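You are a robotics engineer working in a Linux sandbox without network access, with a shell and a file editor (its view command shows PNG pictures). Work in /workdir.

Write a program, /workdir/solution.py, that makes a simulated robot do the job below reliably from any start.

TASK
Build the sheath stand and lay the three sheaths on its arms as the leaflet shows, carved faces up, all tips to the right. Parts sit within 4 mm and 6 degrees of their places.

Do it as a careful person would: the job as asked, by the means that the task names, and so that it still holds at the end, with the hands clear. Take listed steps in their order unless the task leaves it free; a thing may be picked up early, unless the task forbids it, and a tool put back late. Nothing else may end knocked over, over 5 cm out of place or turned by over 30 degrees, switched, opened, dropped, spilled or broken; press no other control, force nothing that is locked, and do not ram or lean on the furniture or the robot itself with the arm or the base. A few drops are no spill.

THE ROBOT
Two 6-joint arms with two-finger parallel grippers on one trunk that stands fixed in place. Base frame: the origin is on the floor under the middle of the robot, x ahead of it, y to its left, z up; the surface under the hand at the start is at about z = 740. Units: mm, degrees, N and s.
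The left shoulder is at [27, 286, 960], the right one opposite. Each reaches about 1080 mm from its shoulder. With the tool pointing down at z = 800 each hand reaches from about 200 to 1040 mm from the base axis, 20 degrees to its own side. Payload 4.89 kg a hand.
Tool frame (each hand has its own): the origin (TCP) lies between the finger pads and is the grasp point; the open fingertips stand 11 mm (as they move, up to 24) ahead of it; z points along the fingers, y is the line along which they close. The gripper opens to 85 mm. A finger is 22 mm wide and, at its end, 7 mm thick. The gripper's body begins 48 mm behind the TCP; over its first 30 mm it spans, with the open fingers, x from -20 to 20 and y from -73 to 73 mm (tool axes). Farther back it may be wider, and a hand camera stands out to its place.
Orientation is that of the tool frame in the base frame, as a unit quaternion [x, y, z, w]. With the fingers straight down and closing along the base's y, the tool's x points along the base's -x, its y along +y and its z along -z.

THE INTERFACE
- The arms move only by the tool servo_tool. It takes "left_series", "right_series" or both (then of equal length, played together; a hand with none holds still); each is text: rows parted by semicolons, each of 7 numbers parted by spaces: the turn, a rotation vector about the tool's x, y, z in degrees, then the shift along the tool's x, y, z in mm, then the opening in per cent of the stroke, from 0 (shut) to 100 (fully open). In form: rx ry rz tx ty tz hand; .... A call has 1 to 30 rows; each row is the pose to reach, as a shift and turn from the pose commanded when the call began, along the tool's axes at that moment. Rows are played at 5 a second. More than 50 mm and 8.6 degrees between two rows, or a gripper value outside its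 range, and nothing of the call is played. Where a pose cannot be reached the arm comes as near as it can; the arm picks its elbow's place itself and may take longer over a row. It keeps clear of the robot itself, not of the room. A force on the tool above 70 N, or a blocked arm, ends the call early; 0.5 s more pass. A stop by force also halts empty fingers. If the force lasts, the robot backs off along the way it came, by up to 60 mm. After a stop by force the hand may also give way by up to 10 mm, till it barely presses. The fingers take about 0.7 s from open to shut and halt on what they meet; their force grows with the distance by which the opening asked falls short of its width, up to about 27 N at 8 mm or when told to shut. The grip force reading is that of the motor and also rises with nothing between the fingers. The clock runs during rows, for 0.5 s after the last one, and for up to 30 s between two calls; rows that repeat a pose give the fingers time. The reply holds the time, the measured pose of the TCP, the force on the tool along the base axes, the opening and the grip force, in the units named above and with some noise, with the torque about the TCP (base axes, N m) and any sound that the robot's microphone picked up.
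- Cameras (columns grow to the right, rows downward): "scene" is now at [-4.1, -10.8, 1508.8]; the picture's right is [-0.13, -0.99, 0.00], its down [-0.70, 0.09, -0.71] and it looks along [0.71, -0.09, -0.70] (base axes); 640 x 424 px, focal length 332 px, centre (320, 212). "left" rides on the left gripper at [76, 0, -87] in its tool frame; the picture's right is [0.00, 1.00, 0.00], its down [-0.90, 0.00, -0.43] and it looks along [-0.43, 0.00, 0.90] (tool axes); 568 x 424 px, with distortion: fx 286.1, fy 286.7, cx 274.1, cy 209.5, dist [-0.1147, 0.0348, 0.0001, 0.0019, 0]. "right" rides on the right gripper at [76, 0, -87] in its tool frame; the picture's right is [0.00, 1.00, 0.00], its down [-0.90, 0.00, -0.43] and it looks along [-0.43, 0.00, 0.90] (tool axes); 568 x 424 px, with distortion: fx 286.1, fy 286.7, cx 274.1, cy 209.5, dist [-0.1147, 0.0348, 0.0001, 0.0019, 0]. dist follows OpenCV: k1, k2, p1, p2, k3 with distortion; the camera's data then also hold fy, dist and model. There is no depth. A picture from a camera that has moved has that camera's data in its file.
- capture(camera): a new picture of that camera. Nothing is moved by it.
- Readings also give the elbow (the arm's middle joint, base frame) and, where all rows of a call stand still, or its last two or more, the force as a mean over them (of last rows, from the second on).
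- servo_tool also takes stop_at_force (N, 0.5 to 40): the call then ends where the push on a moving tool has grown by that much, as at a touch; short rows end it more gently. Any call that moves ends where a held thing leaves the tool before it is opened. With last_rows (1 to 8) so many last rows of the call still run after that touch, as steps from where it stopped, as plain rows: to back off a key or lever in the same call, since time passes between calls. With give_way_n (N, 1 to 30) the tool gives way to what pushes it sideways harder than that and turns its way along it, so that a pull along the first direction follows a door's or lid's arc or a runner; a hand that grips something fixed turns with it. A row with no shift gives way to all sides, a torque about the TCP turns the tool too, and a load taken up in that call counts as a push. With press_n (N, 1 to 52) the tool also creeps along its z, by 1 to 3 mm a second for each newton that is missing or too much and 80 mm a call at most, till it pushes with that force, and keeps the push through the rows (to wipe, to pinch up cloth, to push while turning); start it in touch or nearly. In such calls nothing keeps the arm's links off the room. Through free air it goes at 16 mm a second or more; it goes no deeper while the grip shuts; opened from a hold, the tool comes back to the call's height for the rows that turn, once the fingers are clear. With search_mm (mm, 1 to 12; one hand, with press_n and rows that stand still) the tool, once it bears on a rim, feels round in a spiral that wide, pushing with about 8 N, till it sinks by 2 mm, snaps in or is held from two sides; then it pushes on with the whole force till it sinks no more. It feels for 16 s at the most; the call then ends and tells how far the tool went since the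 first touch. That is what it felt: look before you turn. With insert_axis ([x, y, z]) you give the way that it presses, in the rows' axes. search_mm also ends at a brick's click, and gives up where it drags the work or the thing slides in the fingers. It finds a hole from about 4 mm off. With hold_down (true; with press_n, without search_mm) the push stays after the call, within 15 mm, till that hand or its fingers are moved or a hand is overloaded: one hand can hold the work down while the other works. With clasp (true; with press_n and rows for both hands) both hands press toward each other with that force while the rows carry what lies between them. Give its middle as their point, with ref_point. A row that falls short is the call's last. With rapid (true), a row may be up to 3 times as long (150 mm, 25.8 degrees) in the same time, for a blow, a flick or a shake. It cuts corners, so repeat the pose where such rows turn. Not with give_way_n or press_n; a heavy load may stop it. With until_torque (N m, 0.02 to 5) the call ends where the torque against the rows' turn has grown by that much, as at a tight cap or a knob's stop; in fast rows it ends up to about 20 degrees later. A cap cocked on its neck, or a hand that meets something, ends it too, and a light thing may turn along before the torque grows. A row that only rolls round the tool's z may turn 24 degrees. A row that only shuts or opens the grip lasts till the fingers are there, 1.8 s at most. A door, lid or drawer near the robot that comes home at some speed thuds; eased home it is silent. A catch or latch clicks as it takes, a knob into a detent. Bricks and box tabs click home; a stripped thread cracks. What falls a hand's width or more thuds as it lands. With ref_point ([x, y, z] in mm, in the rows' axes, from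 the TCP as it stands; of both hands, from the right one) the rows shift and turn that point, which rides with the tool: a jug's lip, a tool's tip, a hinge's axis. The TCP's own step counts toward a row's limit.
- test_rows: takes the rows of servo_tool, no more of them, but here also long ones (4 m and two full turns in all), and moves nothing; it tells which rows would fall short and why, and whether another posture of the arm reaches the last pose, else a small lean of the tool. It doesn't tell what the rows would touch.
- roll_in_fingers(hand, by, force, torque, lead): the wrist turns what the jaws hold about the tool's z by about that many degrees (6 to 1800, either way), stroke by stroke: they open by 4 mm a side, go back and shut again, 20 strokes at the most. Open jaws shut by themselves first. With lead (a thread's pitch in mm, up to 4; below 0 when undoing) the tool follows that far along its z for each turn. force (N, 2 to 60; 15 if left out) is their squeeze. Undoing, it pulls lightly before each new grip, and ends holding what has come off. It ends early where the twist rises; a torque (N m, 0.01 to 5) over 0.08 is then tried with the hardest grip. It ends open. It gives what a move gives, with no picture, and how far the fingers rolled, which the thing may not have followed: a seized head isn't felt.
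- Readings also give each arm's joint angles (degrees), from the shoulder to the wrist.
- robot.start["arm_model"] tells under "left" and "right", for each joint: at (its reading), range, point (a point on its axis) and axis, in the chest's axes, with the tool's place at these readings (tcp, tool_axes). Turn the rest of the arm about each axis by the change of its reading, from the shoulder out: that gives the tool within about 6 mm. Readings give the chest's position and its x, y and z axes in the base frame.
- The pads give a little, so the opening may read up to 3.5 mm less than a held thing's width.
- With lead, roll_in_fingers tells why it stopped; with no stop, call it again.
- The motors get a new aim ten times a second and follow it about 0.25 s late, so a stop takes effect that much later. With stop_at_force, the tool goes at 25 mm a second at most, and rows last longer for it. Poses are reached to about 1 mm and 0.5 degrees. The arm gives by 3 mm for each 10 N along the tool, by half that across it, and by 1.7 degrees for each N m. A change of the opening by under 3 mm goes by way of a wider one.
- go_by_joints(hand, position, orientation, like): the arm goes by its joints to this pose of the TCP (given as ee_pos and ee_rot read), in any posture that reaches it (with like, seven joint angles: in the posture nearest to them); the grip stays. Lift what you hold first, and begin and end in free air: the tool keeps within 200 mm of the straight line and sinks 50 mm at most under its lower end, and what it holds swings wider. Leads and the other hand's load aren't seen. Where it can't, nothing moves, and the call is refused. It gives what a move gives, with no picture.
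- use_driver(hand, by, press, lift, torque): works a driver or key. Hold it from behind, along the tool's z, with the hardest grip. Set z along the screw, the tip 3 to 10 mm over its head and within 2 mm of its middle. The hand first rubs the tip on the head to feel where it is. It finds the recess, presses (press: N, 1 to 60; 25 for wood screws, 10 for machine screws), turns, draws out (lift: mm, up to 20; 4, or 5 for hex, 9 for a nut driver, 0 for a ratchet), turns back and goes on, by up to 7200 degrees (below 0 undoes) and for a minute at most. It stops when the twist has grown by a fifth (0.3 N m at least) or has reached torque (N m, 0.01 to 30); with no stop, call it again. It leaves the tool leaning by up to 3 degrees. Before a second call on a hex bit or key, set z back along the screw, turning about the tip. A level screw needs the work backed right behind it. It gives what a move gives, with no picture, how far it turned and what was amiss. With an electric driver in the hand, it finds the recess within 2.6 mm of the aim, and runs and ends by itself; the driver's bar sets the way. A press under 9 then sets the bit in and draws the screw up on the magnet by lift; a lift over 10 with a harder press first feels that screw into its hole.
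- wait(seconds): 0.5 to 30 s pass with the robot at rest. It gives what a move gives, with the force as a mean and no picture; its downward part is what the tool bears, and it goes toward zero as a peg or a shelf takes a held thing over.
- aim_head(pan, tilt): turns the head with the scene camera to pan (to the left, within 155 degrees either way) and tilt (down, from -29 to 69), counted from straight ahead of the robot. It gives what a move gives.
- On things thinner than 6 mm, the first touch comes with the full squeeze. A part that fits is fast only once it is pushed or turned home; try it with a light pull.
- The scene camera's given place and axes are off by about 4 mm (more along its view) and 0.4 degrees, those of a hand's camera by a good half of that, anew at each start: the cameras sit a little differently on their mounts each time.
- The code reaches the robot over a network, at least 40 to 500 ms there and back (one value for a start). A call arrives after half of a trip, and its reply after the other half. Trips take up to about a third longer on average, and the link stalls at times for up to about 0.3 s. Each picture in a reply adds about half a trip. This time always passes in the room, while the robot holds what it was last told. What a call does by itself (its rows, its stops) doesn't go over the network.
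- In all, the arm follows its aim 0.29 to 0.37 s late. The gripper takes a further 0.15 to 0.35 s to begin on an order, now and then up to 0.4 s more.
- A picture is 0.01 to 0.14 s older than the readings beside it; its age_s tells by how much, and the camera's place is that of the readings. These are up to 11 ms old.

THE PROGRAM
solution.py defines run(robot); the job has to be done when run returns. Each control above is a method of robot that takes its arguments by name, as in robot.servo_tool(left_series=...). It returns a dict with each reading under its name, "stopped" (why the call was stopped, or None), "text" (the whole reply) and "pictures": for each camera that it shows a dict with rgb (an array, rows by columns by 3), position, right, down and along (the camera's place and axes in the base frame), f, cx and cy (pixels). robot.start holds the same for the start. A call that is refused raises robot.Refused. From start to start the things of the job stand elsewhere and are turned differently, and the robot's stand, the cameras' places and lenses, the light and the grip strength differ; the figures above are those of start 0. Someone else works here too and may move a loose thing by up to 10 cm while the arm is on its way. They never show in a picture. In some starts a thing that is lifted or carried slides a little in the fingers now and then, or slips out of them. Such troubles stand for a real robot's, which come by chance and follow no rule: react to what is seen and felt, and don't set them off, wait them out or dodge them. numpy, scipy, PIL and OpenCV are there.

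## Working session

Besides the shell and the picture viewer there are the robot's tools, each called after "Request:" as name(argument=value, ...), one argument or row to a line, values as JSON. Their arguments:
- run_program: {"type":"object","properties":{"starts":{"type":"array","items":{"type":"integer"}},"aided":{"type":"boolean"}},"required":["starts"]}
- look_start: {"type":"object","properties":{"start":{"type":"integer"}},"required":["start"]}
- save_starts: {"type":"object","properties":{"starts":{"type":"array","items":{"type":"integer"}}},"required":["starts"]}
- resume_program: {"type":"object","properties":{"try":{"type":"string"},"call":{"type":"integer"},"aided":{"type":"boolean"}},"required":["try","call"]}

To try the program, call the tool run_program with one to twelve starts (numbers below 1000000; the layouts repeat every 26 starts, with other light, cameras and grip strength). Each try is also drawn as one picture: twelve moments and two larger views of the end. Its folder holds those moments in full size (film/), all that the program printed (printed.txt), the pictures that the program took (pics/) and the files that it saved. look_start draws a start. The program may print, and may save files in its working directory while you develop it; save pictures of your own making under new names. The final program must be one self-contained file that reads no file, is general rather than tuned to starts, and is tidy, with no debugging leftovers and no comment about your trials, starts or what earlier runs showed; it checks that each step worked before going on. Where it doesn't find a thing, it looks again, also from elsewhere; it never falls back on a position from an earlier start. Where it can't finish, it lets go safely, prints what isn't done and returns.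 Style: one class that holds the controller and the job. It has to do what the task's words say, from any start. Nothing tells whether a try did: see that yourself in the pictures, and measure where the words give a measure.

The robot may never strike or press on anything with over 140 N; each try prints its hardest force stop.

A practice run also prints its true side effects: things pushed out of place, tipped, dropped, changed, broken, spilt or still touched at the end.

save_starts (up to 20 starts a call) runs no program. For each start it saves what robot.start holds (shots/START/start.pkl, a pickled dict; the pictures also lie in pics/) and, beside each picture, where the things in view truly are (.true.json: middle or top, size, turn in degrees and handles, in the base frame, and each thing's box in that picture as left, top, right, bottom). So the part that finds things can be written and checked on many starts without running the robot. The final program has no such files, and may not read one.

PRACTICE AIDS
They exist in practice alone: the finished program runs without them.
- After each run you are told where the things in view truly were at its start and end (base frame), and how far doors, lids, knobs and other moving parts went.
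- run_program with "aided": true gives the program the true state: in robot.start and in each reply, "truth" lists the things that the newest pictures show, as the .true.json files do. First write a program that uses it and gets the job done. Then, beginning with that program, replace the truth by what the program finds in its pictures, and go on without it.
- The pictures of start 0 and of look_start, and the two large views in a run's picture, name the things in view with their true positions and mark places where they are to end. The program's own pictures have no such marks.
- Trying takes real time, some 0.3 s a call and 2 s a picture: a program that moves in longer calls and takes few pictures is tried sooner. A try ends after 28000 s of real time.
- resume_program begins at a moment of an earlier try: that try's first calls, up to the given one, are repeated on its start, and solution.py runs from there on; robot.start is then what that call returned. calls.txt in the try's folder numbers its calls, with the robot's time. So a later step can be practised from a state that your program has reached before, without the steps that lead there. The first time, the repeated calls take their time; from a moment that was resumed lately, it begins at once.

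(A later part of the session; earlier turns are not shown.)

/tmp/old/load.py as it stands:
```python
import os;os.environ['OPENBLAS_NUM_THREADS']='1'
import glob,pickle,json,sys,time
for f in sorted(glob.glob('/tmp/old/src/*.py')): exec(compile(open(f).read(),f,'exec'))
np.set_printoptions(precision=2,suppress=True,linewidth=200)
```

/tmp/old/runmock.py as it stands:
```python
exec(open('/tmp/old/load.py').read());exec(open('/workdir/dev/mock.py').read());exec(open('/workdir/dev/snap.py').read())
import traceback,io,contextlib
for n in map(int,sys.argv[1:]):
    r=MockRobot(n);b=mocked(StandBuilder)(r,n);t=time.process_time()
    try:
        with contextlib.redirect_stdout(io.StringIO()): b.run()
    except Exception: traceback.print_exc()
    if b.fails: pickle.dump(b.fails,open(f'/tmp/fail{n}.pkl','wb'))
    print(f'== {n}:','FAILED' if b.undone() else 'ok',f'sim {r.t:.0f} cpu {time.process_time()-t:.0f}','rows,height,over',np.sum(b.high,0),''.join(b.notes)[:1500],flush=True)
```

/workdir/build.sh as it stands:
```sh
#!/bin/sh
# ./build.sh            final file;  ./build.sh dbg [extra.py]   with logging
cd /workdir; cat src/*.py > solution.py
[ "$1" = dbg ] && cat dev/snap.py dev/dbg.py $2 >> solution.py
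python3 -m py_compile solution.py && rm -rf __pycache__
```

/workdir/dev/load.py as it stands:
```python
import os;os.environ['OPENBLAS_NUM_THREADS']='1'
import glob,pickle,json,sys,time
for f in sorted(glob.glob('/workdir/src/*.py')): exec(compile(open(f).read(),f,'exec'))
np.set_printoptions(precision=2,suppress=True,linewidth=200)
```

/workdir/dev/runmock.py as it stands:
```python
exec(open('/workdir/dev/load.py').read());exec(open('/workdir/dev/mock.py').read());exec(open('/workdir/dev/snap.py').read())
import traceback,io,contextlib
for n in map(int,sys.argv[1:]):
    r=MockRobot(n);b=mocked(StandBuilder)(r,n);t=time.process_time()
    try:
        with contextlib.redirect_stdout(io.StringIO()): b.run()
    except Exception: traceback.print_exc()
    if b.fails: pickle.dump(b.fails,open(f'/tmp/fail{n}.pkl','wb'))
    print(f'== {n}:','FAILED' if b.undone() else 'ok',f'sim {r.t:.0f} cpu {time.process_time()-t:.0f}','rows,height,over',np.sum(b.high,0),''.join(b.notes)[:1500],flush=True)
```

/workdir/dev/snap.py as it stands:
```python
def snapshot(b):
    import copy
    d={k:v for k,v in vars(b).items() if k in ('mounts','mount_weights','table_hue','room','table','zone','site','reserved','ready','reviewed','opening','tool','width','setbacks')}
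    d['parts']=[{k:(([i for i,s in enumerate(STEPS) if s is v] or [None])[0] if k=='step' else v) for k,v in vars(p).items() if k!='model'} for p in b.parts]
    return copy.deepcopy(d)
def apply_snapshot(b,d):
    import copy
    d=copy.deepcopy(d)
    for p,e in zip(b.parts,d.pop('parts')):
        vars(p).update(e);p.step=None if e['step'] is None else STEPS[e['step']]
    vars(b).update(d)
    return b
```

```bash
cd /workdir && export OPENBLAS_NUM_THREADS=1 && (timeout 560 python3 dev/runmock.py 1 19 20 23 3 5 4 6 0 17 25 > /tmp/m1.txt 2>&1 &) ; timeout 560 python3 dev/runmock.py 2 7 8 9 10 11 12 13 14 15 16 > /tmp/m2.txt 2>&1; sleep 5; cut -c1-420 /tmp/m1.txt /tmp/m2.txt
```

```text
== 1: ok sim 645 cpu 46 rows,height,over [  437. 48942.    87.]  arm:l(down 730,280) bas:l(slid 920,-100,-80 by -9 tilt 40) upr:l>r upr:l>r rai:l>r arm:r arm:r arm:r arm:r arm:l arm:r fin:l fin:l(down 705,-145)
   !!the finial had to be laid down for another grip ['mount']
    fin:r dar:r10>l-30 red:r-23>l40 pal:r-22>l40
== 19: ok sim 528 cpu 14 rows,height,over [  404.   45773.53    70.  ]  upr:l upr:l>r rai:l arm:r arm:r arm:r arm:r arm:r arm:r fin:l fin:l dar:r-23>l40 red:r-23>l40 pal:r-22>l40
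== 20: ok sim 570 cpu 18 rows,height,over [  402.   46876.36    78.  ]  arm:l(down 680,105) bas:l(slid 920,100,-80 by -4 tilt 10) upr:l upr:l>r rai:l arm:l arm:r arm:l arm:r arm:l arm:l fin:l fin:l dar:r-22>l40 red:r-22>l40 pal:r-22>l40
== 23: ok sim 559 cpu 18 rows,height,over [  380. 45447.    76.]  fin:r(down 655,-195) upr:l upr:l>r rai:l arm:l arm:r arm:l arm:r arm:l arm:r fin:r fin:l dar:r-23>l40 red:r-22>l40 pal:r-23>l40
== 3: ok sim 577 cpu 16 rows,height,over [  402.   44782.92    79.  ]  bas:l(slid 920,60,-80 by 19 tilt 20) upr:l upr:l>r rai:l arm:l arm:r arm:l arm:r arm:l arm:l>r fin:l fin:l dar:r-22>l40 red:r-22>l40 pal:r-23>l30
== 5: ok sim 557 cpu 16 rows,height,over [  351.   40381.97    62.  ]  upr:r>l upr:l>r rai:l>r arm:l arm:l arm:l arm:l arm:l arm:l fin:l fin:l dar:r-23>l30 red:r-23>l30 pal:r-23>l30
== 4: ok sim 627 cpu 22 rows,height,over [  454.   50825.24    66.  ]  fin:r(down 655,-220) upr:l>r upr:l>r rai:l>r arm:r arm:r arm:r arm:r arm:l arm:l>r fin:r fin:l dar:r2>l-40 red:r-22>l40 pal:r-22>l40
== 6: ok sim 667 cpu 23 rows,height,over [  530.   50168.73    74.  ]  arm:r(down 680,-170) red:r-12(down 655,-345) bas:l(slid 875,-40,-30 by -114 tilt 30) arm:l(down 680,405) bas:l(slid 890,0,-90 by -60 tilt 10) upr:l upr:l>r rai:l>r arm:l arm:r arm:l arm:l arm:l arm:r fin:l fin:l dar:r-22>l40 red:r-22>l40 pal:r-22>l30
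== 0: ok sim 647 cpu 21 rows,height,over [  458.   46404.17    64.  ]  arm:r(down 655,-95) arm:r(down 630,-245) bas:r(slid 890,-120,-100 by 74 tilt 0) upr:l>r upr:l>r rai:l>r arm:r arm:r arm:r arm:r arm:r arm:r fin:r fin:r dar:r-22>l40 red:r9>l-40 pal:r-23>l30
== 17: ok sim 581 cpu 18 rows,height,over [  395.   48406.22    72.  ]  upr:l>r upr:l>r rai:l>r arm:r arm:r arm:r arm:r arm:r arm:r fin:l fin:l dar:r-23>l40 red:r-23>l40 pal:r-23>l40
== 2: ok sim 541 cpu 21 rows,height,over [  379.   43512.17    76.  ]  upr:l upr:l>r rai:l>r arm:l arm:r arm:l arm:r arm:l arm:r fin:l fin:l dar:r-23>l40 red:r-23>l30 pal:r-22>l30
== 7: ok sim 622 cpu 23 rows,height,over [  448.   50471.57    75.  ]  arm:l(down 630,30) bas:l(slid 875,60,-90 by 99 tilt 20) upr:l>r upr:l>r rai:l arm:l arm:l arm:l arm:l arm:l arm:l>r fin:l fin:l dar:r-23>l30 red:r-32>l30 pal:r-23>l30
== 8: ok sim 597 cpu 20 rows,height,over [  429.   45229.88    69.  ]  upr:l(down 830,555) arm:l(down 630,255) bas:l(slid 860,120,-90 by -88 tilt 0) upr:l upr:l>r rai:l arm:l arm:l arm:l arm:l arm:l arm:l fin:l fin:l dar:r-22>l40 red:r-23>l30 pal:r-22>l30
== 9: ok sim 627 cpu 24 rows,height,over [  476.   48642.38    73.  ]  arm:r(down 630,-20) arm:r(down 630,-170) red:r-12(down 730,-520) bas:r(slid 860,-100,-100 by 141 tilt 10) upr:l upr:l>r rai:l>r arm:l arm:r arm:r arm:r arm:l arm:r fin:l fin:l dar:r-23>l30 red:r-23>l30 pal:r-23>l30
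== 10: ok sim 600 cpu 18 rows,height,over [  450.   50371.65    73.  ]  arm:l(down 630,30) bas:l(slid 875,80,-80 by -135 tilt 0) upr:l>r upr:l>r rai:l arm:l arm:r arm:l arm:l arm:l arm:r fin:l fin:l dar:r-22>l40 red:r-23>l30 pal:l-24>r20
== 11: ok sim 539 cpu 17 rows,height,over [  382.   44531.81    74.  ]  bas:l(slid 875,20,-90 by -49 tilt 0) upr:l upr:l>r rai:l arm:l arm:r arm:l arm:r arm:l arm:r fin:l fin:l dar:r-22>l40 red:r9>l-40 pal:r-23>l30
== 12: ok sim 632 cpu 21 rows,height,over [  509.   49414.46    79.  ]  upr:l(down 855,505) arm:l(down 630,-145) arm:r(down 630,-195) bas:l(slid 830,100,-90 by 166 tilt 0) upr:l upr:l>r rai:l arm:l arm:l arm:l arm:l arm:l arm:r fin:l fin:l dar:r-23>l30 red:r-22>l40 pal:r-23>l30
== 13: ok sim 562 cpu 19 rows,height,over [  390.   44402.62    58.  ]  upr:r>l upr:l>r rai:l>r arm:l arm:r arm:l arm:r arm:l arm:r fin:l fin:l dar:r-22>l40 red:r10>l-40 pal:r-23>l30
== 14: ok sim 551 cpu 17 rows,height,over [  409.   46349.43    61.  ]  upr:l upr:l>r rai:l>r arm:l arm:r arm:l arm:r arm:r arm:r fin:l fin:l dar:r-23>l30 red:r-23>l30 pal:r-23>l30
== 15: ok sim 551 cpu 17 rows,height,over [  366.   43233.36    72.  ]  upr:l>r upr:l>r rai:l arm:l arm:r arm:l arm:r arm:l arm:r fin:l fin:l dar:r-23>l40 red:r-22>l40 pal:r-23>l30
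== 16: ok sim 698 cpu 27 rows,height,over [  584.   59448.26    98.  ]  arm:l(down 605,405) arm:l(down 630,230) arm:l(down 605,5) arm:r(down 605,-345) fin:r(down 780,-420) bas:l(slid 800,20,-80 by -163 tilt 20) upr:l>r upr:l>r rai:l arm:l arm:r arm:l arm:r arm:l arm:l fin:r fin:l dar:r-23>l40 red:r10>l-30 pal:r-23>l40
```

```bash
cd /workdir && export OPENBLAS_NUM_THREADS=1 && (timeout 400 python3 dev/runmock.py 18 21 105 131 157 > /tmp/m2.txt 2>&1 &) ; timeout 400 python3 dev/runmock.py 22 24 25 183 123 149 > /tmp/m3.txt 2>&1; sleep 20; tail -1 /tmp/m1.txt | cut -c1-300; cut -c1-600 /tmp/m2.txt /tmp/m3.txt
```

```text
== 25: ok sim 559 cpu 18 rows,height,over [  430.   53025.63    77.  ]  fin:l(down 655,230) upr:l upr:l>r rai:l arm:l arm:l arm:l arm:l arm:l arm:r fin:l fin:l dar:r-22>l40 red:r-22>l40 pal:r-23>l30
== 18: ok sim 563 cpu 22 rows,height,over [  370.   43171.54    69.  ]  upr:l upr:l>r rai:l arm:l arm:r arm:l arm:r arm:l arm:r>l fin:l fin:l dar:r-23>l30 red:r-23>l30 pal:r-23>l30
== 21: ok sim 598 cpu 23 rows,height,over [  459. 46705.    80.]  arm:r(down 630,-45) red:r-12(down 705,-370) bas:l(slid 860,-20,-90 by -148 tilt 0) upr:l upr:l>r rai:l arm:l arm:r arm:l arm:r arm:l arm:r fin:l fin:l dar:r-22>l40 red:r-22>l40 pal:r-23>l30
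== 105: ok sim 642 cpu 23 rows,height,over [  512.   58099.59   101.  ]  arm:r(down 705,-145) arm:r(down 730,-445) bas:l(slid 890,-80,-90 by -7 tilt 40) upr:l upr:l>r rai:l>r arm:r arm:r arm:r arm:r arm:l~ arm:r fin:l fin:l dar:r9~>l-50 red:r10>l-40 pal:r-22>l40
== 131: ok sim 593 cpu 21 rows,height,over [  475.   51791.46    87.  ]  upr:l(down 805,405) bas:l(slid 920,40,-80 by -10 tilt 20) upr:l upr:l>r rai:l arm:r arm:r arm:r arm:r arm:r arm:r fin:l fin:l dar:r-23>l30 red:r-23>l30 pal:r-23>l40
== 157: ok sim 840 cpu 35 rows,height,over [  629.  82046.8   119. ]  arm:r(down 880,-270) arm:r(down 705,-145) bas:l(slid 875,-40,-90 by -16 tilt 30) upr:l upr:l>r[DROP 1001,34 up[ 0 -1  0]]P[NUDGE [1001.   34.]>[970. 150.]]
   !!the upright could not be taken up where it lay ['mount', 'fetch', 'pick', 'choose_grip']
   P[NUDGE [970. 150.]>[970. 270.]]
   !!the upright could not be taken up where it lay ['mount', 'fetch', 'pick', 'choose_grip']
   P[NUDGE [970. 270.]>[935. 290.]]
   !!the upright could not be taken up where it lay ['mount', 'fetch', 'pick', 'choose_grip']
    upr:l rai:l>r arm:r arm:r arm:l~ arm:r arm:l arm:r fin:l fin:l dar:r10~>l-40[DROP 743,48 up[ 0  0 -1]] dar:l-22>r30 red:r-22>l40 pal:r-22>l40~>r-50>l20
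== 22: ok sim 565 cpu 23 rows,height,over [  425.   46132.32    69.  ]  bas:l(slid 890,-20,-90 by 115 tilt 40) upr:l upr:l>r rai:l>r arm:l arm:r arm:l arm:r arm:l arm:r fin:l fin:l dar:r9>l-40 red:r-33>l30 pal:r-23>l30
== 24: ok sim 520 cpu 21 rows,height,over [  318.   38321.19    80.  ]  upr:l upr:l>r rai:l arm:l arm:r arm:l arm:l arm:l arm:l fin:l fin:l dar:r-23>l30 red:r-22>l40 pal:r-22>l40
== 25: ok sim 559 cpu 20 rows,height,over [  430.   53025.63    77.  ]  fin:l(down 655,230) upr:l upr:l>r rai:l arm:l arm:l arm:l arm:l arm:l arm:r fin:l fin:l dar:r-22>l40 red:r-22>l40 pal:r-23>l30
== 183: ok sim 643 cpu 24 rows,height,over [  500.   54265.26    86.  ]  upr:l(down 805,380) arm:r(down 855,-220) bas:r(slid 905,40,-90 by 34 tilt 20) upr:l>r upr:l>r rai:l>r arm:l arm:r arm:l arm:r arm:l arm:r fin:l fin:l dar:r-23>l40 red:r-23>l30 pal:r-23>l30
== 123: ok sim 602 cpu 26 rows,height,over [  445.   46601.43    66.  ]  bas:r(slid 875,-120,-90 by 91 tilt 0) upr:l upr:r rai:l>r arm:l arm:r~ arm:r arm:r arm:r~ arm:r>l fin:l fin:l dar:r-23>l30 red:r-23>l30 pal:r-23>l30~
== 149: ok sim 580 cpu 22 rows,height,over [  442.   44820.82    68.  ]  bas:l(slid 875,-80,-100 by 80 tilt 40) upr:l>r upr:l>r rai:r arm:l arm:r arm:l arm:r arm:l arm:r fin:l fin:l dar:r-23>l30 red:r-23>l30 pal:r-22>l30
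```

```bash
cd /workdir && ./build.sh && awk 'length>120' solution.py | wc -l && wc -l solution.py && diff dev/solution_031.py solution.py; python3 -m pyflakes solution.py 2>&1 | head; cat dev/judge.py; cat dev/faces.py; head -c 1500 dev/truth/031.txt
```

```text
0
2193 solution.py
22c22,23
< TABLE = 740.0
---
> TABLE = 740.0                       # the height of the table top
> HALF_TABLE = np.array([350, 650])   # half its depth and width
763a765,788
> def edge_strengths(views, grid):
>     """How clearly the pictures show a straight edge along each column of a level grid."""
>     total, count = 0, 20
>     for view in views:
>         local = carry(inverse(view.T), grid)
>         pixels = project(view, local)
>         seen = in_sight(view, pixels, NOTHING, 9) & (np.hypot(local[..., 0], local[..., 1]) < 1.5 * local[..., 2])
>         colours, seen = sample(view.soft, pixels), seen[:, 4:] & seen[:, :-4]
>         steps = (colours[:, 4:] - colours[:, :-4]) * seen[..., None] / view.soft[..., 0].mean()
>         total, count = total + np.linalg.norm(steps.sum(0), axis=-1), count + seen.sum(0)
>     return np.pad(total / count, 2)
> 
> 
> def find_table(views, leaflet):
>     """The middle of the table under the leaflet: where straight edges lie as far apart as it is deep and wide."""
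>     middle, cell = leaflet[:3, 3] - EX * 115, 2.5
>     for across, along, half, length, spread in ((EY, EX, HALF_TABLE[1], 250, 220), (EX, EY, HALF_TABLE[0], 600, 90)):
>         offsets, apart_by = np.arange(-half - spread, half + spread, cell), int(2 * half / cell)
>         grid = middle + np.outer(offsets, across) + np.outer(np.arange(-length, length, 5), along)[:, None]
>         strengths = edge_strengths(views, grid)
>         middle = middle + across * (offsets[(strengths[:-apart_by] * strengths[apart_by:]).argmax()] + half)
>     return middle[:2]
> 
> 
1251c1276
<         front = self.zone[0][0] + 10
---
>         front = self.zone.front + 10
1364c1389
<         """The first look: finds the leaflet and all parts, and learns how the cameras sit."""
---
>         """The first look: finds the leaflet, the table and all parts, and learns how the cameras sit."""
1373c1398,1399
<         self.table = (520, 1260), leaflet[1, 3] + np.array([-720, 700])
---
>         middle = find_table(views, leaflet)
>         self.table = middle[:, None] + np.outer(HALF_TABLE + 40, (-1, 1))
1382c1408
<         self.furnish(leaflet)
---
>         self.furnish(*middle)
1384,1387c1410,1412
<     def furnish(self, leaflet):
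<         """Notes the wall, the next bench and the part of the table to work on, going by the leaflet in its middle."""
<         x, y = leaflet[:2, 3]
<         self.zone = (x - 465, y - 520), (x, y + 520)
---
>     def furnish(self, x, y):
>         """Notes the wall, the next bench and the part of the table to work on, going by the table's middle."""
>         self.zone = Record(front=x - HALF_TABLE[0], sides=(y - 520, y + 520))
1492c1517
<             poses = np.concatenate([shifted(TURNS, (self.zone[0][0] + x, self.site[1, 3] + y, z))
---
>             poses = np.concatenate([shifted(TURNS, (self.zone.front + x, self.site[1, 3] + y, z))
1684,1685c1709,1710
<         (front, right), (_, left) = self.zone
<         places = level_grid((front + 25, 960), (right, left), 25.0, 0).reshape(-1, 3)
---
>         front = self.zone.front
>         places = level_grid((front + 25, 960), self.zone.sides, 25.0, 0).reshape(-1, 3)
1725,1727c1750,1751
<         (front, right), (_, left) = self.zone
<         tools = np.array([facing(-EZ, heading(turn), place) for turn in range(0, 360, 45)
<                           for place in level_grid((front + 90, 900), (right, left), 50.0, TABLE + 27).reshape(-1, 3)])
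---
>         places = level_grid((self.zone.front + 90, 900), self.zone.sides, 50.0, TABLE + 27).reshape(-1, 3)
>         tools = np.array([facing(-EZ, heading(turn), place) for turn in range(0, 360, 45) for place in places])
1750c1774
<                   & (ends[:, 0] > self.zone[0][0] + 100))
---
>                   & (ends[:, 0] > self.zone.front + 100))
python3.13: No module named pyflakes
exec(open('/workdir/dev/load.py').read())
N=dict(U='upright',F='finial',A='arm',R='rail',d='dark sheath',r='red sheath',p='pale sheath')
for line in open(sys.argv[1]):
    k,rest=line.split(' ',1);T=[(x.split()[0],np.array(x.split()[1:4],float),float(x.split()[4])) for x in rest.split(';')]
    U=sorted([t[1] for t in T if t[0]=='U'],key=lambda p:-p[1]);d=U[1]-U[0];yaw=np.degrees(np.arctan2(d[1],d[0]));yaw=np.clip(yaw,T[0][2]-.5,T[0][2]+.5)
    base=pose(T[0][1],EZ*yaw);out=[];worst=0
    for s in STEPS:
        c=[t for t in T[1:] if N[t[0]]==s.name];P=np.array([carry(inverse(base),t[1])-s.seat[:3,3] for t in c]);j=np.linalg.norm(P,axis=1).argmin();n=np.linalg.norm(P[j])
        a=0 if s.name=='finial' else (c[j][2]-T[0][2]+90)%180-90 if s.name=='rail' else (c[j][2]-T[0][2]+180)%360-180
        worst=max(worst,abs(a));out.append(f'{n:.1f}'+(str(P[j].round(1)) if n>3 else ''))
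    print(k,' '.join(out),'| turn',worst)
"""python3 dev/faces.py RUN truthfile : front views of the sheaths, rectified from the last pictures"""
exec(open('/workdir/dev/logs.py').read())
from PIL import Image
ims=[]
for line in open(sys.argv[2]):
    k=line.split()[0];B=np.array(line.split(';')[0].split()[2:],float);base=pose(B[:3],EZ*B[3])
    row=[]
    for f in sorted(glob.glob(f'/workdir/runs/{sys.argv[1]}_start{k}/pics/*.png'))[-2:]:
        j=json.load(open(f[:-4]+'.json'));rgb=np.array(Image.open(f).convert('RGB'))
        T=pose(j['position'],np.column_stack([j[x] for x in ('right','down','along')]))
        v=Record(fx=j['f'],fy=j.get('fy',j['f']),cx=j['cx'],cy=j['cy'],dist=j['dist'])
        eye=carry(inverse(base),T[:3,3]);mid=np.array([0,-26,130.]);F=base@facing(unit(mid-eye),-EZ,eye)
        u,w=np.meshgrid(np.linspace(-165,165,420),np.linspace(-105,105,268));P=np.stack([u,w,u*0+np.linalg.norm(mid-eye)],-1)
        im=sample(rgb,project(v,carry(inverse(T)@F,P)))[:,:,::-1];im=(255*np.clip(im/np.percentile(im,85),0,1)**.75).astype('u1').copy()
        cv2.putText(im,k,(4,18),0,.6,(0,0,255),2);row.append(im)
    ims+=row
for n in range(0,len(ims),12): sheet(ims[n:n+12],4,'f%d'%(n//12))
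206 B 843 79 754 -83;U 861 157 861 -83;F 869 6 978 0;A 812 150 818 -83;A 813 150 928 -82;A 831 2 928 -83;U 880 8 861 -83;F 850 155 978 0;A 832 2 873 -83;A 813 151 873 -83;A 832 2 818 -83;R 884 85 950 -83;d 818 75 829 -83;r 817 75 884 -83;p 817 75 939 -83
207 B 892 63 754 -90;U 919 138 861 -90;F 907 138 978 0;A 871 138 928 -90;A 872 -12 873 -90;A 872 -12 818 -91;U 920 -12 861 -90;F 908 -12 978 0;A 871 138 873 -90;A 871 138 818 -90;A 872 -11 928 -91;R 934 63 950 -90;d 866 63 829 -90;r 867 63 884 -89;p 865 64 939 -90
208 B 908 -123 754 -90;U 936 -48 861 -90;F 924 -198 977 0;A 887 -49 928 -89;A 885 -198 818 -89;A 888 -197 873 -91;U 936 -198 861 -90;F 923 -48 978 0;A 886 -48 818 -90;A 887 -48 873 -89;A 888 -198 928 -89;R 950 -123 950 90;d 881 -123 828 -89;r 883 -123 884 -89;p 881 -123 939 -90
209 B 922 -99 754 -79;U 935 -20 861 -79;F 924 -22 978 0;A 917 -176 928 -78;A 887 -30 928 -78;A 916 -176 818 -80;U 964 -167 861 -79;F 952 -169 978 0;A 887 -29 818 -79;A 917 -176 873 -80;A 887 -29 873 -79;R 963 -90 950 -79;d 897 -104 829 -77;r 897 -103 884 -79;p 897 -102 939 -79
210 B 896 -27 754 -93;U 929 47 861 -93;F 908 -102 977 0;A 881 49 818 -93;A 881 49 928 -93;A 872 -100 873 -94;U 920 -103 861 -93;F 917 48 978 0;A 881 50 873 -94;A 871 -100 818 -94;A 872 -101 928 -93;R 938 -29 950 86;d 871 -25 829 -93;r 871 -25 884 -93;p 871 -24 939 -94
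211 B 920 60 754 -80;U 936 139 861 -81;F 949 -12 977 0;A 913 -18 928 -80;A 888 131 818 -81;A 913 -18 818 -80;U 960 -10 861 -80;F 924 137 977 0;A 888 131 8
```

Request:
run_program(
  starts=[229,231,234,235,237,238,239,240,250,251,253,254],
)

```text
start 229: the program ran to its end; ended at 1022 s after 582 calls; force stops 0; side effects: none; picture: runs/033_start229/film.png
truly, at the start (base frame, mm): stand base middle [909.0, 68.0, 754.0], turned 58.0 degrees; stand upright middle [727.0, 294.0, 750.0], turned 88.0 degrees; brass finial middle [893.0, 369.0, 755.0], turned 4.0 degrees; stand arm middle [653.0, 208.0, 751.0], turned -78.0 degrees; stand arm middle [702.0, 160.0, 751.0], turned -98.0 degrees; stand arm middle [723.0, 118.0, 751.0], turned -97.0 degrees; stand upright middle [727.0, 393.0, 750.0], turned 81.0 degrees; brass finial middle [869.0, 431.0, 755.0], turned -84.0 degrees; stand arm middle [670.0, 62.0, 751.0], turned -95.0 degrees; stand arm middle [656.0, 6.0, 751.0], turned -111.0 degrees; stand arm middle [690.0, -50.0, 751.0], turned 80.0 degrees; stand rail middle [722.0, 534.0, 753.0], turned 138.0 degrees; dark finished sheath middle [856.0, -389.0, 750.0], turned 131.0 degrees; red finished sheath middle [779.0, -120.0, 750.0], turned -178.0 degrees; pale finished sheath middle [731.0, -208.0, 750.0], turned 172.0 degrees
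truly, at the end (base frame, mm): stand base middle [862.0, -22.0, 754.0], turned -89.0 degrees; stand upright middle [888.0, 53.0, 861.0], turned -89.0 degrees; brass finial middle [879.0, -97.0, 978.0], turned 8.0 degrees; stand arm middle [840.0, 52.0, 818.0], turned -88.0 degrees; stand arm middle [840.0, 52.0, 873.0], turned -88.0 degrees; stand arm middle [844.0, -99.0, 873.0], turned -88.0 degrees; stand upright middle [892.0, -97.0, 861.0], turned -88.0 degrees; brass finial middle [876.0, 53.0, 978.0], turned -41.0 degrees; stand arm middle [837.0, 51.0, 928.0], turned -87.0 degrees; stand arm middle [843.0, -99.0, 928.0], turned -88.0 degrees; stand arm middle [843.0, -98.0, 818.0], turned -89.0 degrees; stand rail middle [904.0, -21.0, 950.0], turned 91.0 degrees; dark finished sheath middle [836.0, -24.0, 829.0], turned -88.0 degrees; red finished sheath middle [835.0, -22.0, 884.0], turned -89.0 degrees; pale finished sheath middle [835.0, -23.0, 939.0], turned -90.0 degrees
Setback: no way to lay the arm down
Setback: no way to lay the arm down
The stand is built and the sheaths lie on it.

start 231: the program ran to its end; ended at 838 s after 446 calls; force stops 0; side effects: none; picture: runs/033_start231/film.png
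truly, at the start (base frame, mm): stand base middle [833.0, 2.0, 754.0], turned -81.0 degrees; stand upright middle [722.0, 209.0, 750.0], turned 87.0 degrees; brass finial middle [961.0, -69.0, 755.0], turned -8.0 degrees; stand arm middle [644.0, 138.0, 751.0], turned -86.0 degrees; stand arm middle [677.0, 95.0, 751.0], turned -89.0 degrees; stand arm middle [662.0, 41.0, 751.0], turned -77.0 degrees; stand upright middle [734.0, 333.0, 750.0], turned 76.0 degrees; brass finial middle [912.0, 265.0, 755.0], turned 128.0 degrees; stand arm middle [660.0, -30.0, 751.0], turned -80.0 degrees; stand arm middle [680.0, -75.0, 751.0], turned -98.0 degrees; stand arm middle [670.0, -129.0, 751.0], turned -104.0 degrees; stand rail middle [818.0, 465.0, 753.0], turned -35.0 degrees; dark finished sheath middle [787.0, -452.0, 750.0], turned 4.0 degrees; red finished sheath middle [867.0, -227.0, 750.0], turned -168.0 degrees; pale finished sheath middle [846.0, -356.0, 750.0], turned 6.0 degrees
truly, at the end (base frame, mm): stand base middle [834.0, 2.0, 754.0], turned -80.0 degrees; stand upright middle [849.0, 81.0, 861.0], turned -81.0 degrees; brass finial middle [863.0, -69.0, 977.0], turned -176.0 degrees; stand arm middle [801.0, 72.0, 873.0], turned -80.0 degrees; stand arm middle [827.0, -75.0, 818.0], turned -80.0 degrees; stand arm middle [801.0, 72.0, 818.0], turned -80.0 degrees; stand upright middle [875.0, -67.0, 861.0], turned -80.0 degrees; brass finial middle [837.0, 78.0, 978.0], turned 142.0 degrees; stand arm middle [827.0, -75.0, 873.0], turned -80.0 degrees; stand arm middle [801.0, 72.0, 928.0], turned -80.0 degrees; stand arm middle [824.0, -75.0, 928.0], turned -81.0 degrees; stand rail middle [876.0, 9.0, 950.0], turned -80.0 degrees; dark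 finished sheath middle [810.0, -3.0, 829.0], turned -80.0 degrees; red finished sheath middle [808.0, -3.0, 884.0], turned -80.0 degrees; pale finished sheath middle [808.0, -2.0, 939.0], turned -81.0 degrees
Setback: the arm could not be taken up where it lay
The stand is built and the sheaths lie on it.

start 234: the program ran to its end; ended at 938 s after 424 calls; force stops 0; side effects: none; picture: runs/033_start234/film.png
truly, at the start (base frame, mm): stand base middle [908.0, -78.0, 754.0], turned -174.0 degrees; stand upright middle [742.0, 124.0, 750.0], turned 98.0 degrees; brass finial middle [935.0, 62.0, 755.0], turned -99.0 degrees; stand arm middle [641.0, 38.0, 751.0], turned 104.0 degrees; stand arm middle [669.0, -41.0, 751.0], turned -102.0 degrees; stand arm middle [697.0, -104.0, 751.0], turned -92.0 degrees; stand upright middle [759.0, 205.0, 750.0], turned 79.0 degrees; brass finial middle [809.0, 48.0, 755.0], turned -145.0 degrees; stand arm middle [608.0, -156.0, 751.0], turned -1.0 degrees; stand arm middle [701.0, -175.0, 751.0], turned -115.0 degrees; stand arm middle [825.0, -209.0, 751.0], turned 94.0 degrees; stand rail middle [878.0, 278.0, 753.0], turned -179.0 degrees; dark finished sheath middle [869.0, -587.0, 750.0], turned -124.0 degrees; red finished sheath middle [790.0, -324.0, 750.0], turned 173.0 degrees; pale finished sheath middle [780.0, -400.0, 750.0], turned -180.0 degrees
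truly, at the end (base frame, mm): stand base middle [906.0, -120.0, 754.0], turned -91.0 degrees; stand upright middle [933.0, -195.0, 861.0], turned -91.0 degrees; brass finial middle [921.0, -195.0, 978.0], turned -108.0 degrees; stand arm middle [884.0, -193.0, 928.0], turned -91.0 degrees; stand arm middle [884.0, -194.0, 873.0], turned -91.0 degrees; stand arm middle [886.0, -45.0, 873.0], turned -90.0 degrees; stand upright middle [935.0, -45.0, 861.0], turned -90.0 degrees; brass finial middle [923.0, -45.0, 978.0], turned -121.0 degrees; stand arm middle [887.0, -44.0, 818.0], turned -91.0 degrees; stand arm middle [884.0, -194.0, 818.0], turned -91.0 degrees; stand arm middle [886.0, -45.0, 928.0], turned -90.0 degrees; stand rail middle [948.0, -120.0, 950.0], turned 89.0 degrees; dark finished sheath middle [879.0, -120.0, 829.0], turned -91.0 degrees; red finished sheath middle [880.0, -120.0, 884.0], turned -91.0 degrees; pale finished sheath middle [880.0, -120.0, 939.0], turned -91.0 degrees
Setback: the fingers did not get round the upright
The stand is built and the sheaths lie on it.

start 235: the program ran to its end; ended at 1033 s after 508 calls; force stops 0; side effects: none; picture: runs/033_start235/film.png
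truly, at the start (base frame, mm): stand base middle [988.0, -81.0, 754.0], turned -71.0 degrees; stand upright middle [824.0, 121.0, 750.0], turned 103.0 degrees; brass finial middle [961.0, 274.0, 755.0], turned 60.0 degrees; stand arm middle [789.0, 17.0, 751.0], turned 145.0 degrees; stand arm middle [795.0, -56.0, 751.0], turned -96.0 degrees; stand arm middle [707.0, -64.0, 751.0], turned 6.0 degrees; stand upright middle [845.0, 205.0, 750.0], turned 82.0 degrees; brass finial middle [1093.0, 303.0, 755.0], turned -48.0 degrees; stand arm middle [794.0, -205.0, 751.0], turned -77.0 degrees; stand arm middle [789.0, -130.0, 751.0], turned -151.0 degrees; stand arm middle [749.0, -257.0, 751.0], turned -99.0 degrees; stand rail middle [859.0, 356.0, 753.0], turned -59.0 degrees; dark finished sheath middle [949.0, -505.0, 750.0], turned -170.0 degrees; red finished sheath middle [845.0, -325.0, 750.0], turned -174.0 degrees; pale finished sheath middle [861.0, -406.0, 750.0], turned 176.0 degrees
truly, at the end (base frame, mm): stand base middle [927.0, -98.0, 754.0], turned -81.0 degrees; stand upright middle [943.0, -19.0, 861.0], turned -81.0 degrees; brass finial middle [930.0, -21.0, 978.0], turned 65.0 degrees; stand arm middle [919.0, -175.0, 928.0], turned -81.0 degrees; stand arm middle [895.0, -27.0, 928.0], turned -80.0 degrees; stand arm middle [894.0, -27.0, 873.0], turned -81.0 degrees; stand upright middle [967.0, -167.0, 861.0], turned -81.0 degrees; brass finial middle [955.0, -169.0, 978.0], turned -32.0 degrees; stand arm middle [895.0, -28.0, 818.0], turned -79.0 degrees; stand arm middle [919.0, -174.0, 873.0], turned -82.0 degrees; stand arm middle [919.0, -175.0, 818.0], turned -82.0 degrees; stand rail middle [969.0, -91.0, 950.0], turned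 -81.0 degrees; dark finished sheath middle [903.0, -103.0, 829.0], turned -80.0 degrees; red finished sheath middle [901.0, -101.0, 884.0], turned -81.0 degrees; pale finished sheath middle [901.0, -102.0, 939.0], turned -81.0 degrees
Setback: the arm slipped out of the fingers
Setback: the finial had to be laid down for another grip
The stand is built and the sheaths lie on it.

start 237: the program ran to its end; ended at 713 s after 389 calls; force stops 0; side effects: none; picture: runs/033_start237/film.png
truly, at the start (base frame, mm): stand base middle [948.0, 76.0, 754.0], turned -99.0 degrees; stand upright middle [798.0, 278.0, 750.0], turned 97.0 degrees; brass finial middle [949.0, 280.0, 755.0], turned 29.0 degrees; stand arm middle [788.0, 176.0, 751.0], turned 30.0 degrees; stand arm middle [646.0, 112.0, 751.0], turned 173.0 degrees; stand arm middle [756.0, 102.0, 751.0], turned -87.0 degrees; stand upright middle [764.0, 363.0, 750.0], turned 80.0 degrees; brass finial middle [819.0, 50.0, 755.0], turned 14.0 degrees; stand arm middle [676.0, 9.0, 751.0], turned -157.0 degrees; stand arm middle [860.0, -98.0, 751.0], turned -98.0 degrees; stand arm middle [758.0, -71.0, 751.0], turned 80.0 degrees; stand rail middle [801.0, 508.0, 753.0], turned 164.0 degrees; dark finished sheath middle [816.0, -432.0, 750.0], turned -78.0 degrees; red finished sheath middle [862.0, -166.0, 750.0], turned 178.0 degrees; pale finished sheath middle [795.0, -242.0, 750.0], turned 180.0 degrees
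truly, at the end (base frame, mm): stand base middle [922.0, 60.0, 754.0], turned -90.0 degrees; stand upright middle [950.0, 135.0, 861.0], turned -90.0 degrees; brass finial middle [938.0, 135.0, 978.0], turned 30.0 degrees; stand arm middle [902.0, 135.0, 928.0], turned -90.0 degrees; stand arm middle [902.0, 135.0, 818.0], turned -91.0 degrees; stand arm middle [902.0, 135.0, 873.0], turned -90.0 degrees; stand upright middle [951.0, -15.0, 861.0], turned -90.0 degrees; brass finial middle [938.0, -15.0, 978.0], turned 43.0 degrees; stand arm middle [902.0, -15.0, 818.0], turned -91.0 degrees; stand arm middle [902.0, -15.0, 873.0], turned -90.0 degrees; stand arm middle [902.0, -15.0, 928.0], turned -90.0 degrees; stand rail middle [964.0, 60.0, 950.0], turned 90.0 degrees; dark finished sheath middle [896.0, 59.0, 829.0], turned -90.0 degrees; red finished sheath middle [897.0, 60.0, 884.0], turned -89.0 degrees; pale finished sheath middle [896.0, 60.0, 939.0], turned -90.0 degrees
The stand is built and the sheaths lie on it.

start 238: the program ran to its end; ended at 926 s after 435 calls; force stops 0; side effects: none; picture: runs/033_start238/film.png
truly, at the start (base frame, mm): stand base middle [905.0, -100.0, 754.0], turned -90.0 degrees; stand upright middle [793.0, 119.0, 750.0], turned 92.0 degrees; brass finial middle [1032.0, 183.0, 755.0], turned -61.0 degrees; stand arm middle [712.0, 35.0, 751.0], turned 120.0 degrees; stand arm middle [706.0, -30.0, 751.0], turned -109.0 degrees; stand arm middle [795.0, -90.0, 751.0], turned 5.0 degrees; stand upright middle [809.0, 210.0, 750.0], turned 81.0 degrees; brass finial middle [1012.0, -92.0, 755.0], turned 66.0 degrees; stand arm middle [702.0, -90.0, 751.0], turned 101.0 degrees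; stand arm middle [741.0, -176.0, 751.0], turned -66.0 degrees; stand arm middle [764.0, -245.0, 751.0], turned -120.0 degrees; stand rail middle [757.0, 321.0, 753.0], turned -178.0 degrees; dark finished sheath middle [943.0, -572.0, 750.0], turned -150.0 degrees; red finished sheath middle [813.0, -335.0, 750.0], turned 179.0 degrees; pale finished sheath middle [930.0, -409.0, 750.0], turned 178.0 degrees
truly, at the end (base frame, mm): stand base middle [905.0, -99.0, 754.0], turned -90.0 degrees; stand upright middle [933.0, -24.0, 861.0], turned -90.0 degrees; brass finial middle [921.0, -174.0, 978.0], turned -74.0 degrees; stand arm middle [885.0, -24.0, 928.0], turned -90.0 degrees; stand arm middle [884.0, -24.0, 873.0], turned -90.0 degrees; stand arm middle [885.0, -174.0, 873.0], turned -90.0 degrees; stand upright middle [933.0, -174.0, 861.0], turned -90.0 degrees; brass finial middle [921.0, -24.0, 978.0], turned 77.0 degrees; stand arm middle [884.0, -174.0, 928.0], turned -90.0 degrees; stand arm middle [884.0, -174.0, 818.0], turned -90.0 degrees; stand arm middle [885.0, -24.0, 818.0], turned -90.0 degrees; stand rail middle [947.0, -99.0, 950.0], turned 90.0 degrees; dark finished sheath middle [878.0, -100.0, 828.0], turned -89.0 degrees; red finished sheath middle [879.0, -99.0, 884.0], turned -90.0 degrees; pale finished sheath middle [880.0, -99.0, 939.0], turned -90.0 degrees
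The stand is built and the sheaths lie on it.

start 239: the program ran to its end; ended at 794 s after 466 calls; force stops 0; side effects: none; picture: runs/033_start239/film.png
truly, at the start (base frame, mm): stand base middle [865.0, 119.0, 754.0], turned -104.0 degrees; stand upright middle [806.0, 311.0, 750.0], turned 94.0 degrees; brass finial middle [1004.0, 466.0, 755.0], turned 78.0 degrees; stand arm middle [657.0, 220.0, 751.0], turned -87.0 degrees; stand arm middle [707.0, 155.0, 751.0], turned -89.0 degrees; stand arm middle [668.0, 128.0, 751.0], turned -91.0 degrees; stand upright middle [734.0, 391.0, 750.0], turned 81.0 degrees; brass finial middle [999.0, 359.0, 755.0], turned -11.0 degrees; stand arm middle [689.0, 74.0, 751.0], turned -86.0 degrees; stand arm middle [649.0, 38.0, 751.0], turned -89.0 degrees; stand arm middle [704.0, -27.0, 751.0], turned -124.0 degrees; stand rail middle [733.0, 504.0, 753.0], turned 31.0 degrees; dark finished sheath middle [786.0, -345.0, 750.0], turned -155.0 degrees; red finished sheath middle [740.0, -111.0, 750.0], turned 177.0 degrees; pale finished sheath middle [733.0, -206.0, 750.0], turned -171.0 degrees
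truly, at the end (base frame, mm): stand base middle [865.0, 119.0, 754.0], turned -104.0 degrees; stand upright middle [910.0, 185.0, 861.0], turned -103.0 degrees; brass finial middle [863.0, 43.0, 978.0], turned 12.0 degrees; stand arm middle [827.0, 51.0, 818.0], turned -104.0 degrees; stand arm middle [827.0, 51.0, 928.0], turned -103.0 degrees; stand arm middle [862.0, 196.0, 928.0], turned -103.0 degrees; stand upright middle [874.0, 40.0, 861.0], turned -104.0 degrees; brass finial middle [898.0, 188.0, 977.0], turned -27.0 degrees; stand arm middle [827.0, 52.0, 873.0], turned -105.0 degrees; stand arm middle [862.0, 196.0, 873.0], turned -103.0 degrees; stand arm middle [862.0, 196.0, 818.0], turned -103.0 degrees; stand rail middle [906.0, 110.0, 950.0], turned 76.0 degrees; dark finished sheath middle [839.0, 125.0, 828.0], turned -104.0 degrees; red finished sheath middle [840.0, 126.0, 884.0], turned -104.0 degrees; pale finished sheath middle [840.0, 124.0, 939.0], turned -104.0 degrees
The stand is built and the sheaths lie on it.

start 240: the program ran to its end; ended at 861 s after 484 calls; force stops 0; side effects: none; picture: runs/033_start240/film.png
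truly, at the start (base frame, mm): stand base middle [1006.0, 106.0, 754.0], turned 84.0 degrees; stand upright middle [829.0, 302.0, 750.0], turned 95.0 degrees; brass finial middle [652.0, 256.0, 755.0], turned 63.0 degrees; stand arm middle [830.0, 121.0, 751.0], turned -123.0 degrees; stand arm middle [714.0, 159.0, 751.0], turned -90.0 degrees; stand arm middle [843.0, 226.0, 751.0], turned -80.0 degrees; stand upright middle [871.0, 428.0, 750.0], turned 81.0 degrees; brass finial middle [1107.0, 405.0, 755.0], turned -154.0 degrees; stand arm middle [709.0, 92.0, 751.0], turned -88.0 degrees; stand arm middle [693.0, 59.0, 751.0], turned -83.0 degrees; stand arm middle [802.0, 19.0, 751.0], turned -114.0 degrees; stand rail middle [833.0, 577.0, 753.0], turned -14.0 degrees; dark finished sheath middle [863.0, -356.0, 750.0], turned -174.0 degrees; red finished sheath middle [861.0, -97.0, 750.0], turned 9.0 degrees; pale finished sheath middle [831.0, -237.0, 750.0], turned -161.0 degrees
truly, at the end (base frame, mm): stand base middle [891.0, 1.0, 754.0], turned -89.0 degrees; stand upright middle [919.0, 76.0, 861.0], turned -89.0 degrees; brass finial middle [907.0, 76.0, 978.0], turned 62.0 degrees; stand arm middle [872.0, -75.0, 873.0], turned -89.0 degrees; stand arm middle [870.0, 75.0, 873.0], turned -88.0 degrees; stand arm middle [870.0, 75.0, 818.0], turned -89.0 degrees; stand upright middle [921.0, -74.0, 861.0], turned -89.0 degrees; brass finial middle [909.0, -74.0, 978.0], turned -160.0 degrees; stand arm middle [872.0, -75.0, 928.0], turned -89.0 degrees; stand arm middle [870.0, 75.0, 928.0], turned -89.0 degrees; stand arm middle [872.0, -74.0, 818.0], turned -90.0 degrees; stand rail middle [934.0, 1.0, 950.0], turned -89.0 degrees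; dark finished sheath middle [866.0, 0.0, 829.0], turned -89.0 degrees; red finished sheath middle [865.0, -1.0, 884.0], turned -90.0 degrees; pale finished sheath middle [865.0, 0.0, 939.0], turned -90.0 degrees
The stand is built and the sheaths lie on it.

start 250: the program ran to its end; ended at 968 s after 488 calls; force stops 0; side effects: none; picture: runs/033_start250/film.png
truly, at the start (base frame, mm): stand base middle [940.0, 48.0, 754.0], turned 83.0 degrees; stand upright middle [741.0, 280.0, 750.0], turned 99.0 degrees; brass finial middle [778.0, -70.0, 755.0], turned -26.0 degrees; stand arm middle [636.0, 160.0, 751.0], turned 44.0 degrees; stand arm middle [819.0, 94.0, 751.0], turned 165.0 degrees; stand arm middle [730.0, 79.0, 751.0], turned -76.0 degrees; stand upright middle [769.0, 392.0, 750.0], turned 90.0 degrees; brass finial middle [982.0, 345.0, 755.0], turned 65.0 degrees; stand arm middle [663.0, 31.0, 751.0], turned -93.0 degrees; stand arm middle [709.0, -96.0, 751.0], turned -2.0 degrees; stand arm middle [647.0, -113.0, 751.0], turned -117.0 degrees; stand rail middle [879.0, 548.0, 753.0], turned -150.0 degrees; dark finished sheath middle [818.0, -347.0, 750.0], turned -5.0 degrees; red finished sheath middle [773.0, -180.0, 750.0], turned -179.0 degrees; pale finished sheath middle [719.0, -255.0, 750.0], turned 174.0 degrees
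truly, at the end (base frame, mm): stand base middle [800.0, 20.0, 754.0], turned -79.0 degrees; stand upright middle [814.0, 99.0, 861.0], turned -80.0 degrees; brass finial middle [830.0, -51.0, 978.0], turned -178.0 degrees; stand arm middle [794.0, -58.0, 928.0], turned -79.0 degrees; stand arm middle [766.0, 91.0, 873.0], turned -80.0 degrees; stand arm middle [767.0, 91.0, 928.0], turned -80.0 degrees; stand upright middle [842.0, -48.0, 861.0], turned -79.0 degrees; brass finial middle [802.0, 97.0, 977.0], turned -6.0 degrees; stand arm middle [765.0, 90.0, 818.0], turned -80.0 degrees; stand arm middle [794.0, -58.0, 818.0], turned -79.0 degrees; stand arm middle [794.0, -58.0, 873.0], turned -79.0 degrees; stand rail middle [842.0, 28.0, 950.0], turned 101.0 degrees; dark finished sheath middle [776.0, 16.0, 829.0], turned -80.0 degrees; red finished sheath middle [775.0, 16.0, 884.0], turned -78.0 degrees; pale finished sheath middle [776.0, 16.0, 939.0], turned -79.0 degrees
The stand is built and the sheaths lie on it.

start 251: the program ran to its end; ended at 760 s after 383 calls; force stops 0; side effects: none; picture: runs/033_start251/film.png
truly, at the start (base frame, mm): stand base middle [868.0, -107.0, 754.0], turned -85.0 degrees; stand upright middle [811.0, 94.0, 750.0], turned 89.0 degrees; brass finial middle [837.0, 348.0, 755.0], turned 128.0 degrees; stand arm middle [651.0, 13.0, 751.0], turned 79.0 degrees; stand arm middle [685.0, -39.0, 751.0], turned -87.0 degrees; stand arm middle [680.0, -83.0, 751.0], turned -83.0 degrees; stand upright middle [766.0, 193.0, 750.0], turned 89.0 degrees; brass finial middle [664.0, 372.0, 755.0], turned -162.0 degrees; stand arm middle [647.0, -136.0, 751.0], turned -84.0 degrees;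 stand arm middle [661.0, -198.0, 751.0], turned -90.0 degrees; stand arm middle [668.0, -249.0, 751.0], turned -90.0 degrees; stand rail middle [839.0, 287.0, 753.0], turned -5.0 degrees; dark finished sheath middle [802.0, -534.0, 750.0], turned -4.0 degrees; red finished sheath middle [774.0, -323.0, 750.0], turned 179.0 degrees; pale finished sheath middle [750.0, -417.0, 750.0], turned -174.0 degrees
truly, at the end (base frame, mm): stand base middle [868.0, -107.0, 754.0], turned -85.0 degrees; stand upright middle [889.0, -30.0, 861.0], turned -85.0 degrees; brass finial middle [878.0, -31.0, 978.0], turned 140.0 degrees; stand arm middle [854.0, -184.0, 928.0], turned -85.0 degrees; stand arm middle [854.0, -184.0, 818.0], turned -85.0 degrees; stand arm middle [841.0, -34.0, 818.0], turned -85.0 degrees; stand upright middle [902.0, -180.0, 861.0], turned -85.0 degrees; brass finial middle [890.0, -181.0, 978.0], turned -154.0 degrees; stand arm middle [841.0, -35.0, 873.0], turned -85.0 degrees; stand arm middle [841.0, -35.0, 928.0], turned -85.0 degrees; stand arm middle [854.0, -184.0, 873.0], turned -85.0 degrees; stand rail middle [910.0, -104.0, 950.0], turned -85.0 degrees; dark finished sheath middle [843.0, -109.0, 829.0], turned -85.0 degrees; red finished sheath middle [841.0, -109.0, 884.0], turned -86.0 degrees; pale finished sheath middle [841.0, -110.0, 939.0], turned -86.0 degrees
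The stand is built and the sheaths lie on it.

start 253: the program ran to its end; ended at 858 s after 419 calls; force stops 0; side effects: none; picture: runs/033_start253/film.png
truly, at the start (base frame, mm): stand base middle [883.0, -107.0, 754.0], turned -80.0 degrees; stand upright middle [828.0, 93.0, 750.0], turned 98.0 degrees; brass finial middle [989.0, 118.0, 755.0], turned -54.0 degrees; stand arm middle [649.0, 12.0, 751.0], turned -123.0 degrees; stand arm middle [756.0, -99.0, 751.0], turned 3.0 degrees; stand arm middle [642.0, -56.0, 751.0], turned -74.0 degrees; stand upright middle [719.0, 229.0, 750.0], turned 82.0 degrees; brass finial middle [873.0, 210.0, 755.0], turned 175.0 degrees; stand arm middle [656.0, -135.0, 751.0], turned -97.0 degrees; stand arm middle [700.0, -213.0, 751.0], turned 169.0 degrees; stand arm middle [629.0, -239.0, 751.0], turned -114.0 degrees; stand rail middle [785.0, 367.0, 753.0], turned 12.0 degrees; dark finished sheath middle [890.0, -517.0, 750.0], turned 9.0 degrees; red finished sheath middle [774.0, -312.0, 750.0], turned -174.0 degrees; pale finished sheath middle [891.0, -414.0, 750.0], turned 175.0 degrees
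truly, at the end (base frame, mm): stand base middle [882.0, -107.0, 754.0], turned -80.0 degrees; stand upright middle [897.0, -29.0, 861.0], turned -81.0 degrees; brass finial middle [911.0, -178.0, 978.0], turned -32.0 degrees; stand arm middle [849.0, -36.0, 928.0], turned -81.0 degrees; stand arm middle [875.0, -185.0, 873.0], turned -81.0 degrees; stand arm middle [874.0, -185.0, 818.0], turned -80.0 degrees; stand upright middle [923.0, -177.0, 861.0], turned -80.0 degrees; brass finial middle [886.0, -30.0, 978.0], turned -172.0 degrees; stand arm middle [848.0, -36.0, 818.0], turned -81.0 degrees; stand arm middle [875.0, -186.0, 928.0], turned -79.0 degrees; stand arm middle [849.0, -37.0, 873.0], turned -80.0 degrees; stand rail middle [924.0, -100.0, 950.0], turned -80.0 degrees; dark finished sheath middle [856.0, -111.0, 828.0], turned -81.0 degrees; red finished sheath middle [857.0, -112.0, 884.0], turned -80.0 degrees; pale finished sheath middle [857.0, -111.0, 939.0], turned -80.0 degrees
The stand is built and the sheaths lie on it.

start 254: the program ran to its end; ended at 964 s after 452 calls; force stops 0; side effects: none; picture: runs/033_start254/film.png
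truly, at the start (base frame, mm): stand base middle [951.0, 98.0, 754.0], turned -76.0 degrees; stand upright middle [764.0, 326.0, 750.0], turned 96.0 degrees; brass finial middle [975.0, 443.0, 755.0], turned -55.0 degrees; stand arm middle [718.0, 240.0, 751.0], turned -120.0 degrees; stand arm middle [694.0, 168.0, 751.0], turned -111.0 degrees; stand arm middle [818.0, 136.0, 751.0], turned -18.0 degrees; stand upright middle [802.0, 446.0, 750.0], turned 88.0 degrees; brass finial middle [992.0, 280.0, 755.0], turned 172.0 degrees; stand arm middle [649.0, 44.0, 751.0], turned 17.0 degrees; stand arm middle [797.0, 47.0, 751.0], turned -61.0 degrees; stand arm middle [732.0, -29.0, 751.0], turned -87.0 degrees; stand rail middle [771.0, 522.0, 753.0], turned 3.0 degrees; dark finished sheath middle [887.0, -271.0, 750.0], turned 178.0 degrees; red finished sheath middle [853.0, -108.0, 750.0], turned -176.0 degrees; pale finished sheath middle [905.0, -200.0, 750.0], turned -179.0 degrees
truly, at the end (base frame, mm): stand base middle [922.0, 100.0, 754.0], turned -79.0 degrees; stand upright middle [936.0, 179.0, 861.0], turned -79.0 degrees; brass finial middle [924.0, 177.0, 978.0], turned -39.0 degrees; stand arm middle [888.0, 169.0, 818.0], turned -78.0 degrees; stand arm middle [917.0, 23.0, 928.0], turned -79.0 degrees; stand arm middle [888.0, 170.0, 928.0], turned -79.0 degrees; stand upright middle [964.0, 32.0, 861.0], turned -79.0 degrees; brass finial middle [953.0, 30.0, 977.0], turned -179.0 degrees; stand arm middle [915.0, 23.0, 818.0], turned -79.0 degrees; stand arm middle [915.0, 23.0, 873.0], turned -80.0 degrees; stand arm middle [888.0, 170.0, 873.0], turned -78.0 degrees; stand rail middle [964.0, 109.0, 950.0], turned -79.0 degrees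; dark finished sheath middle [896.0, 97.0, 828.0], turned -80.0 degrees; red finished sheath middle [897.0, 95.0, 884.0], turned -79.0 degrees; pale finished sheath middle [898.0, 95.0, 939.0], turned -77.0 degrees
The stand is built and the sheaths lie on it.
```

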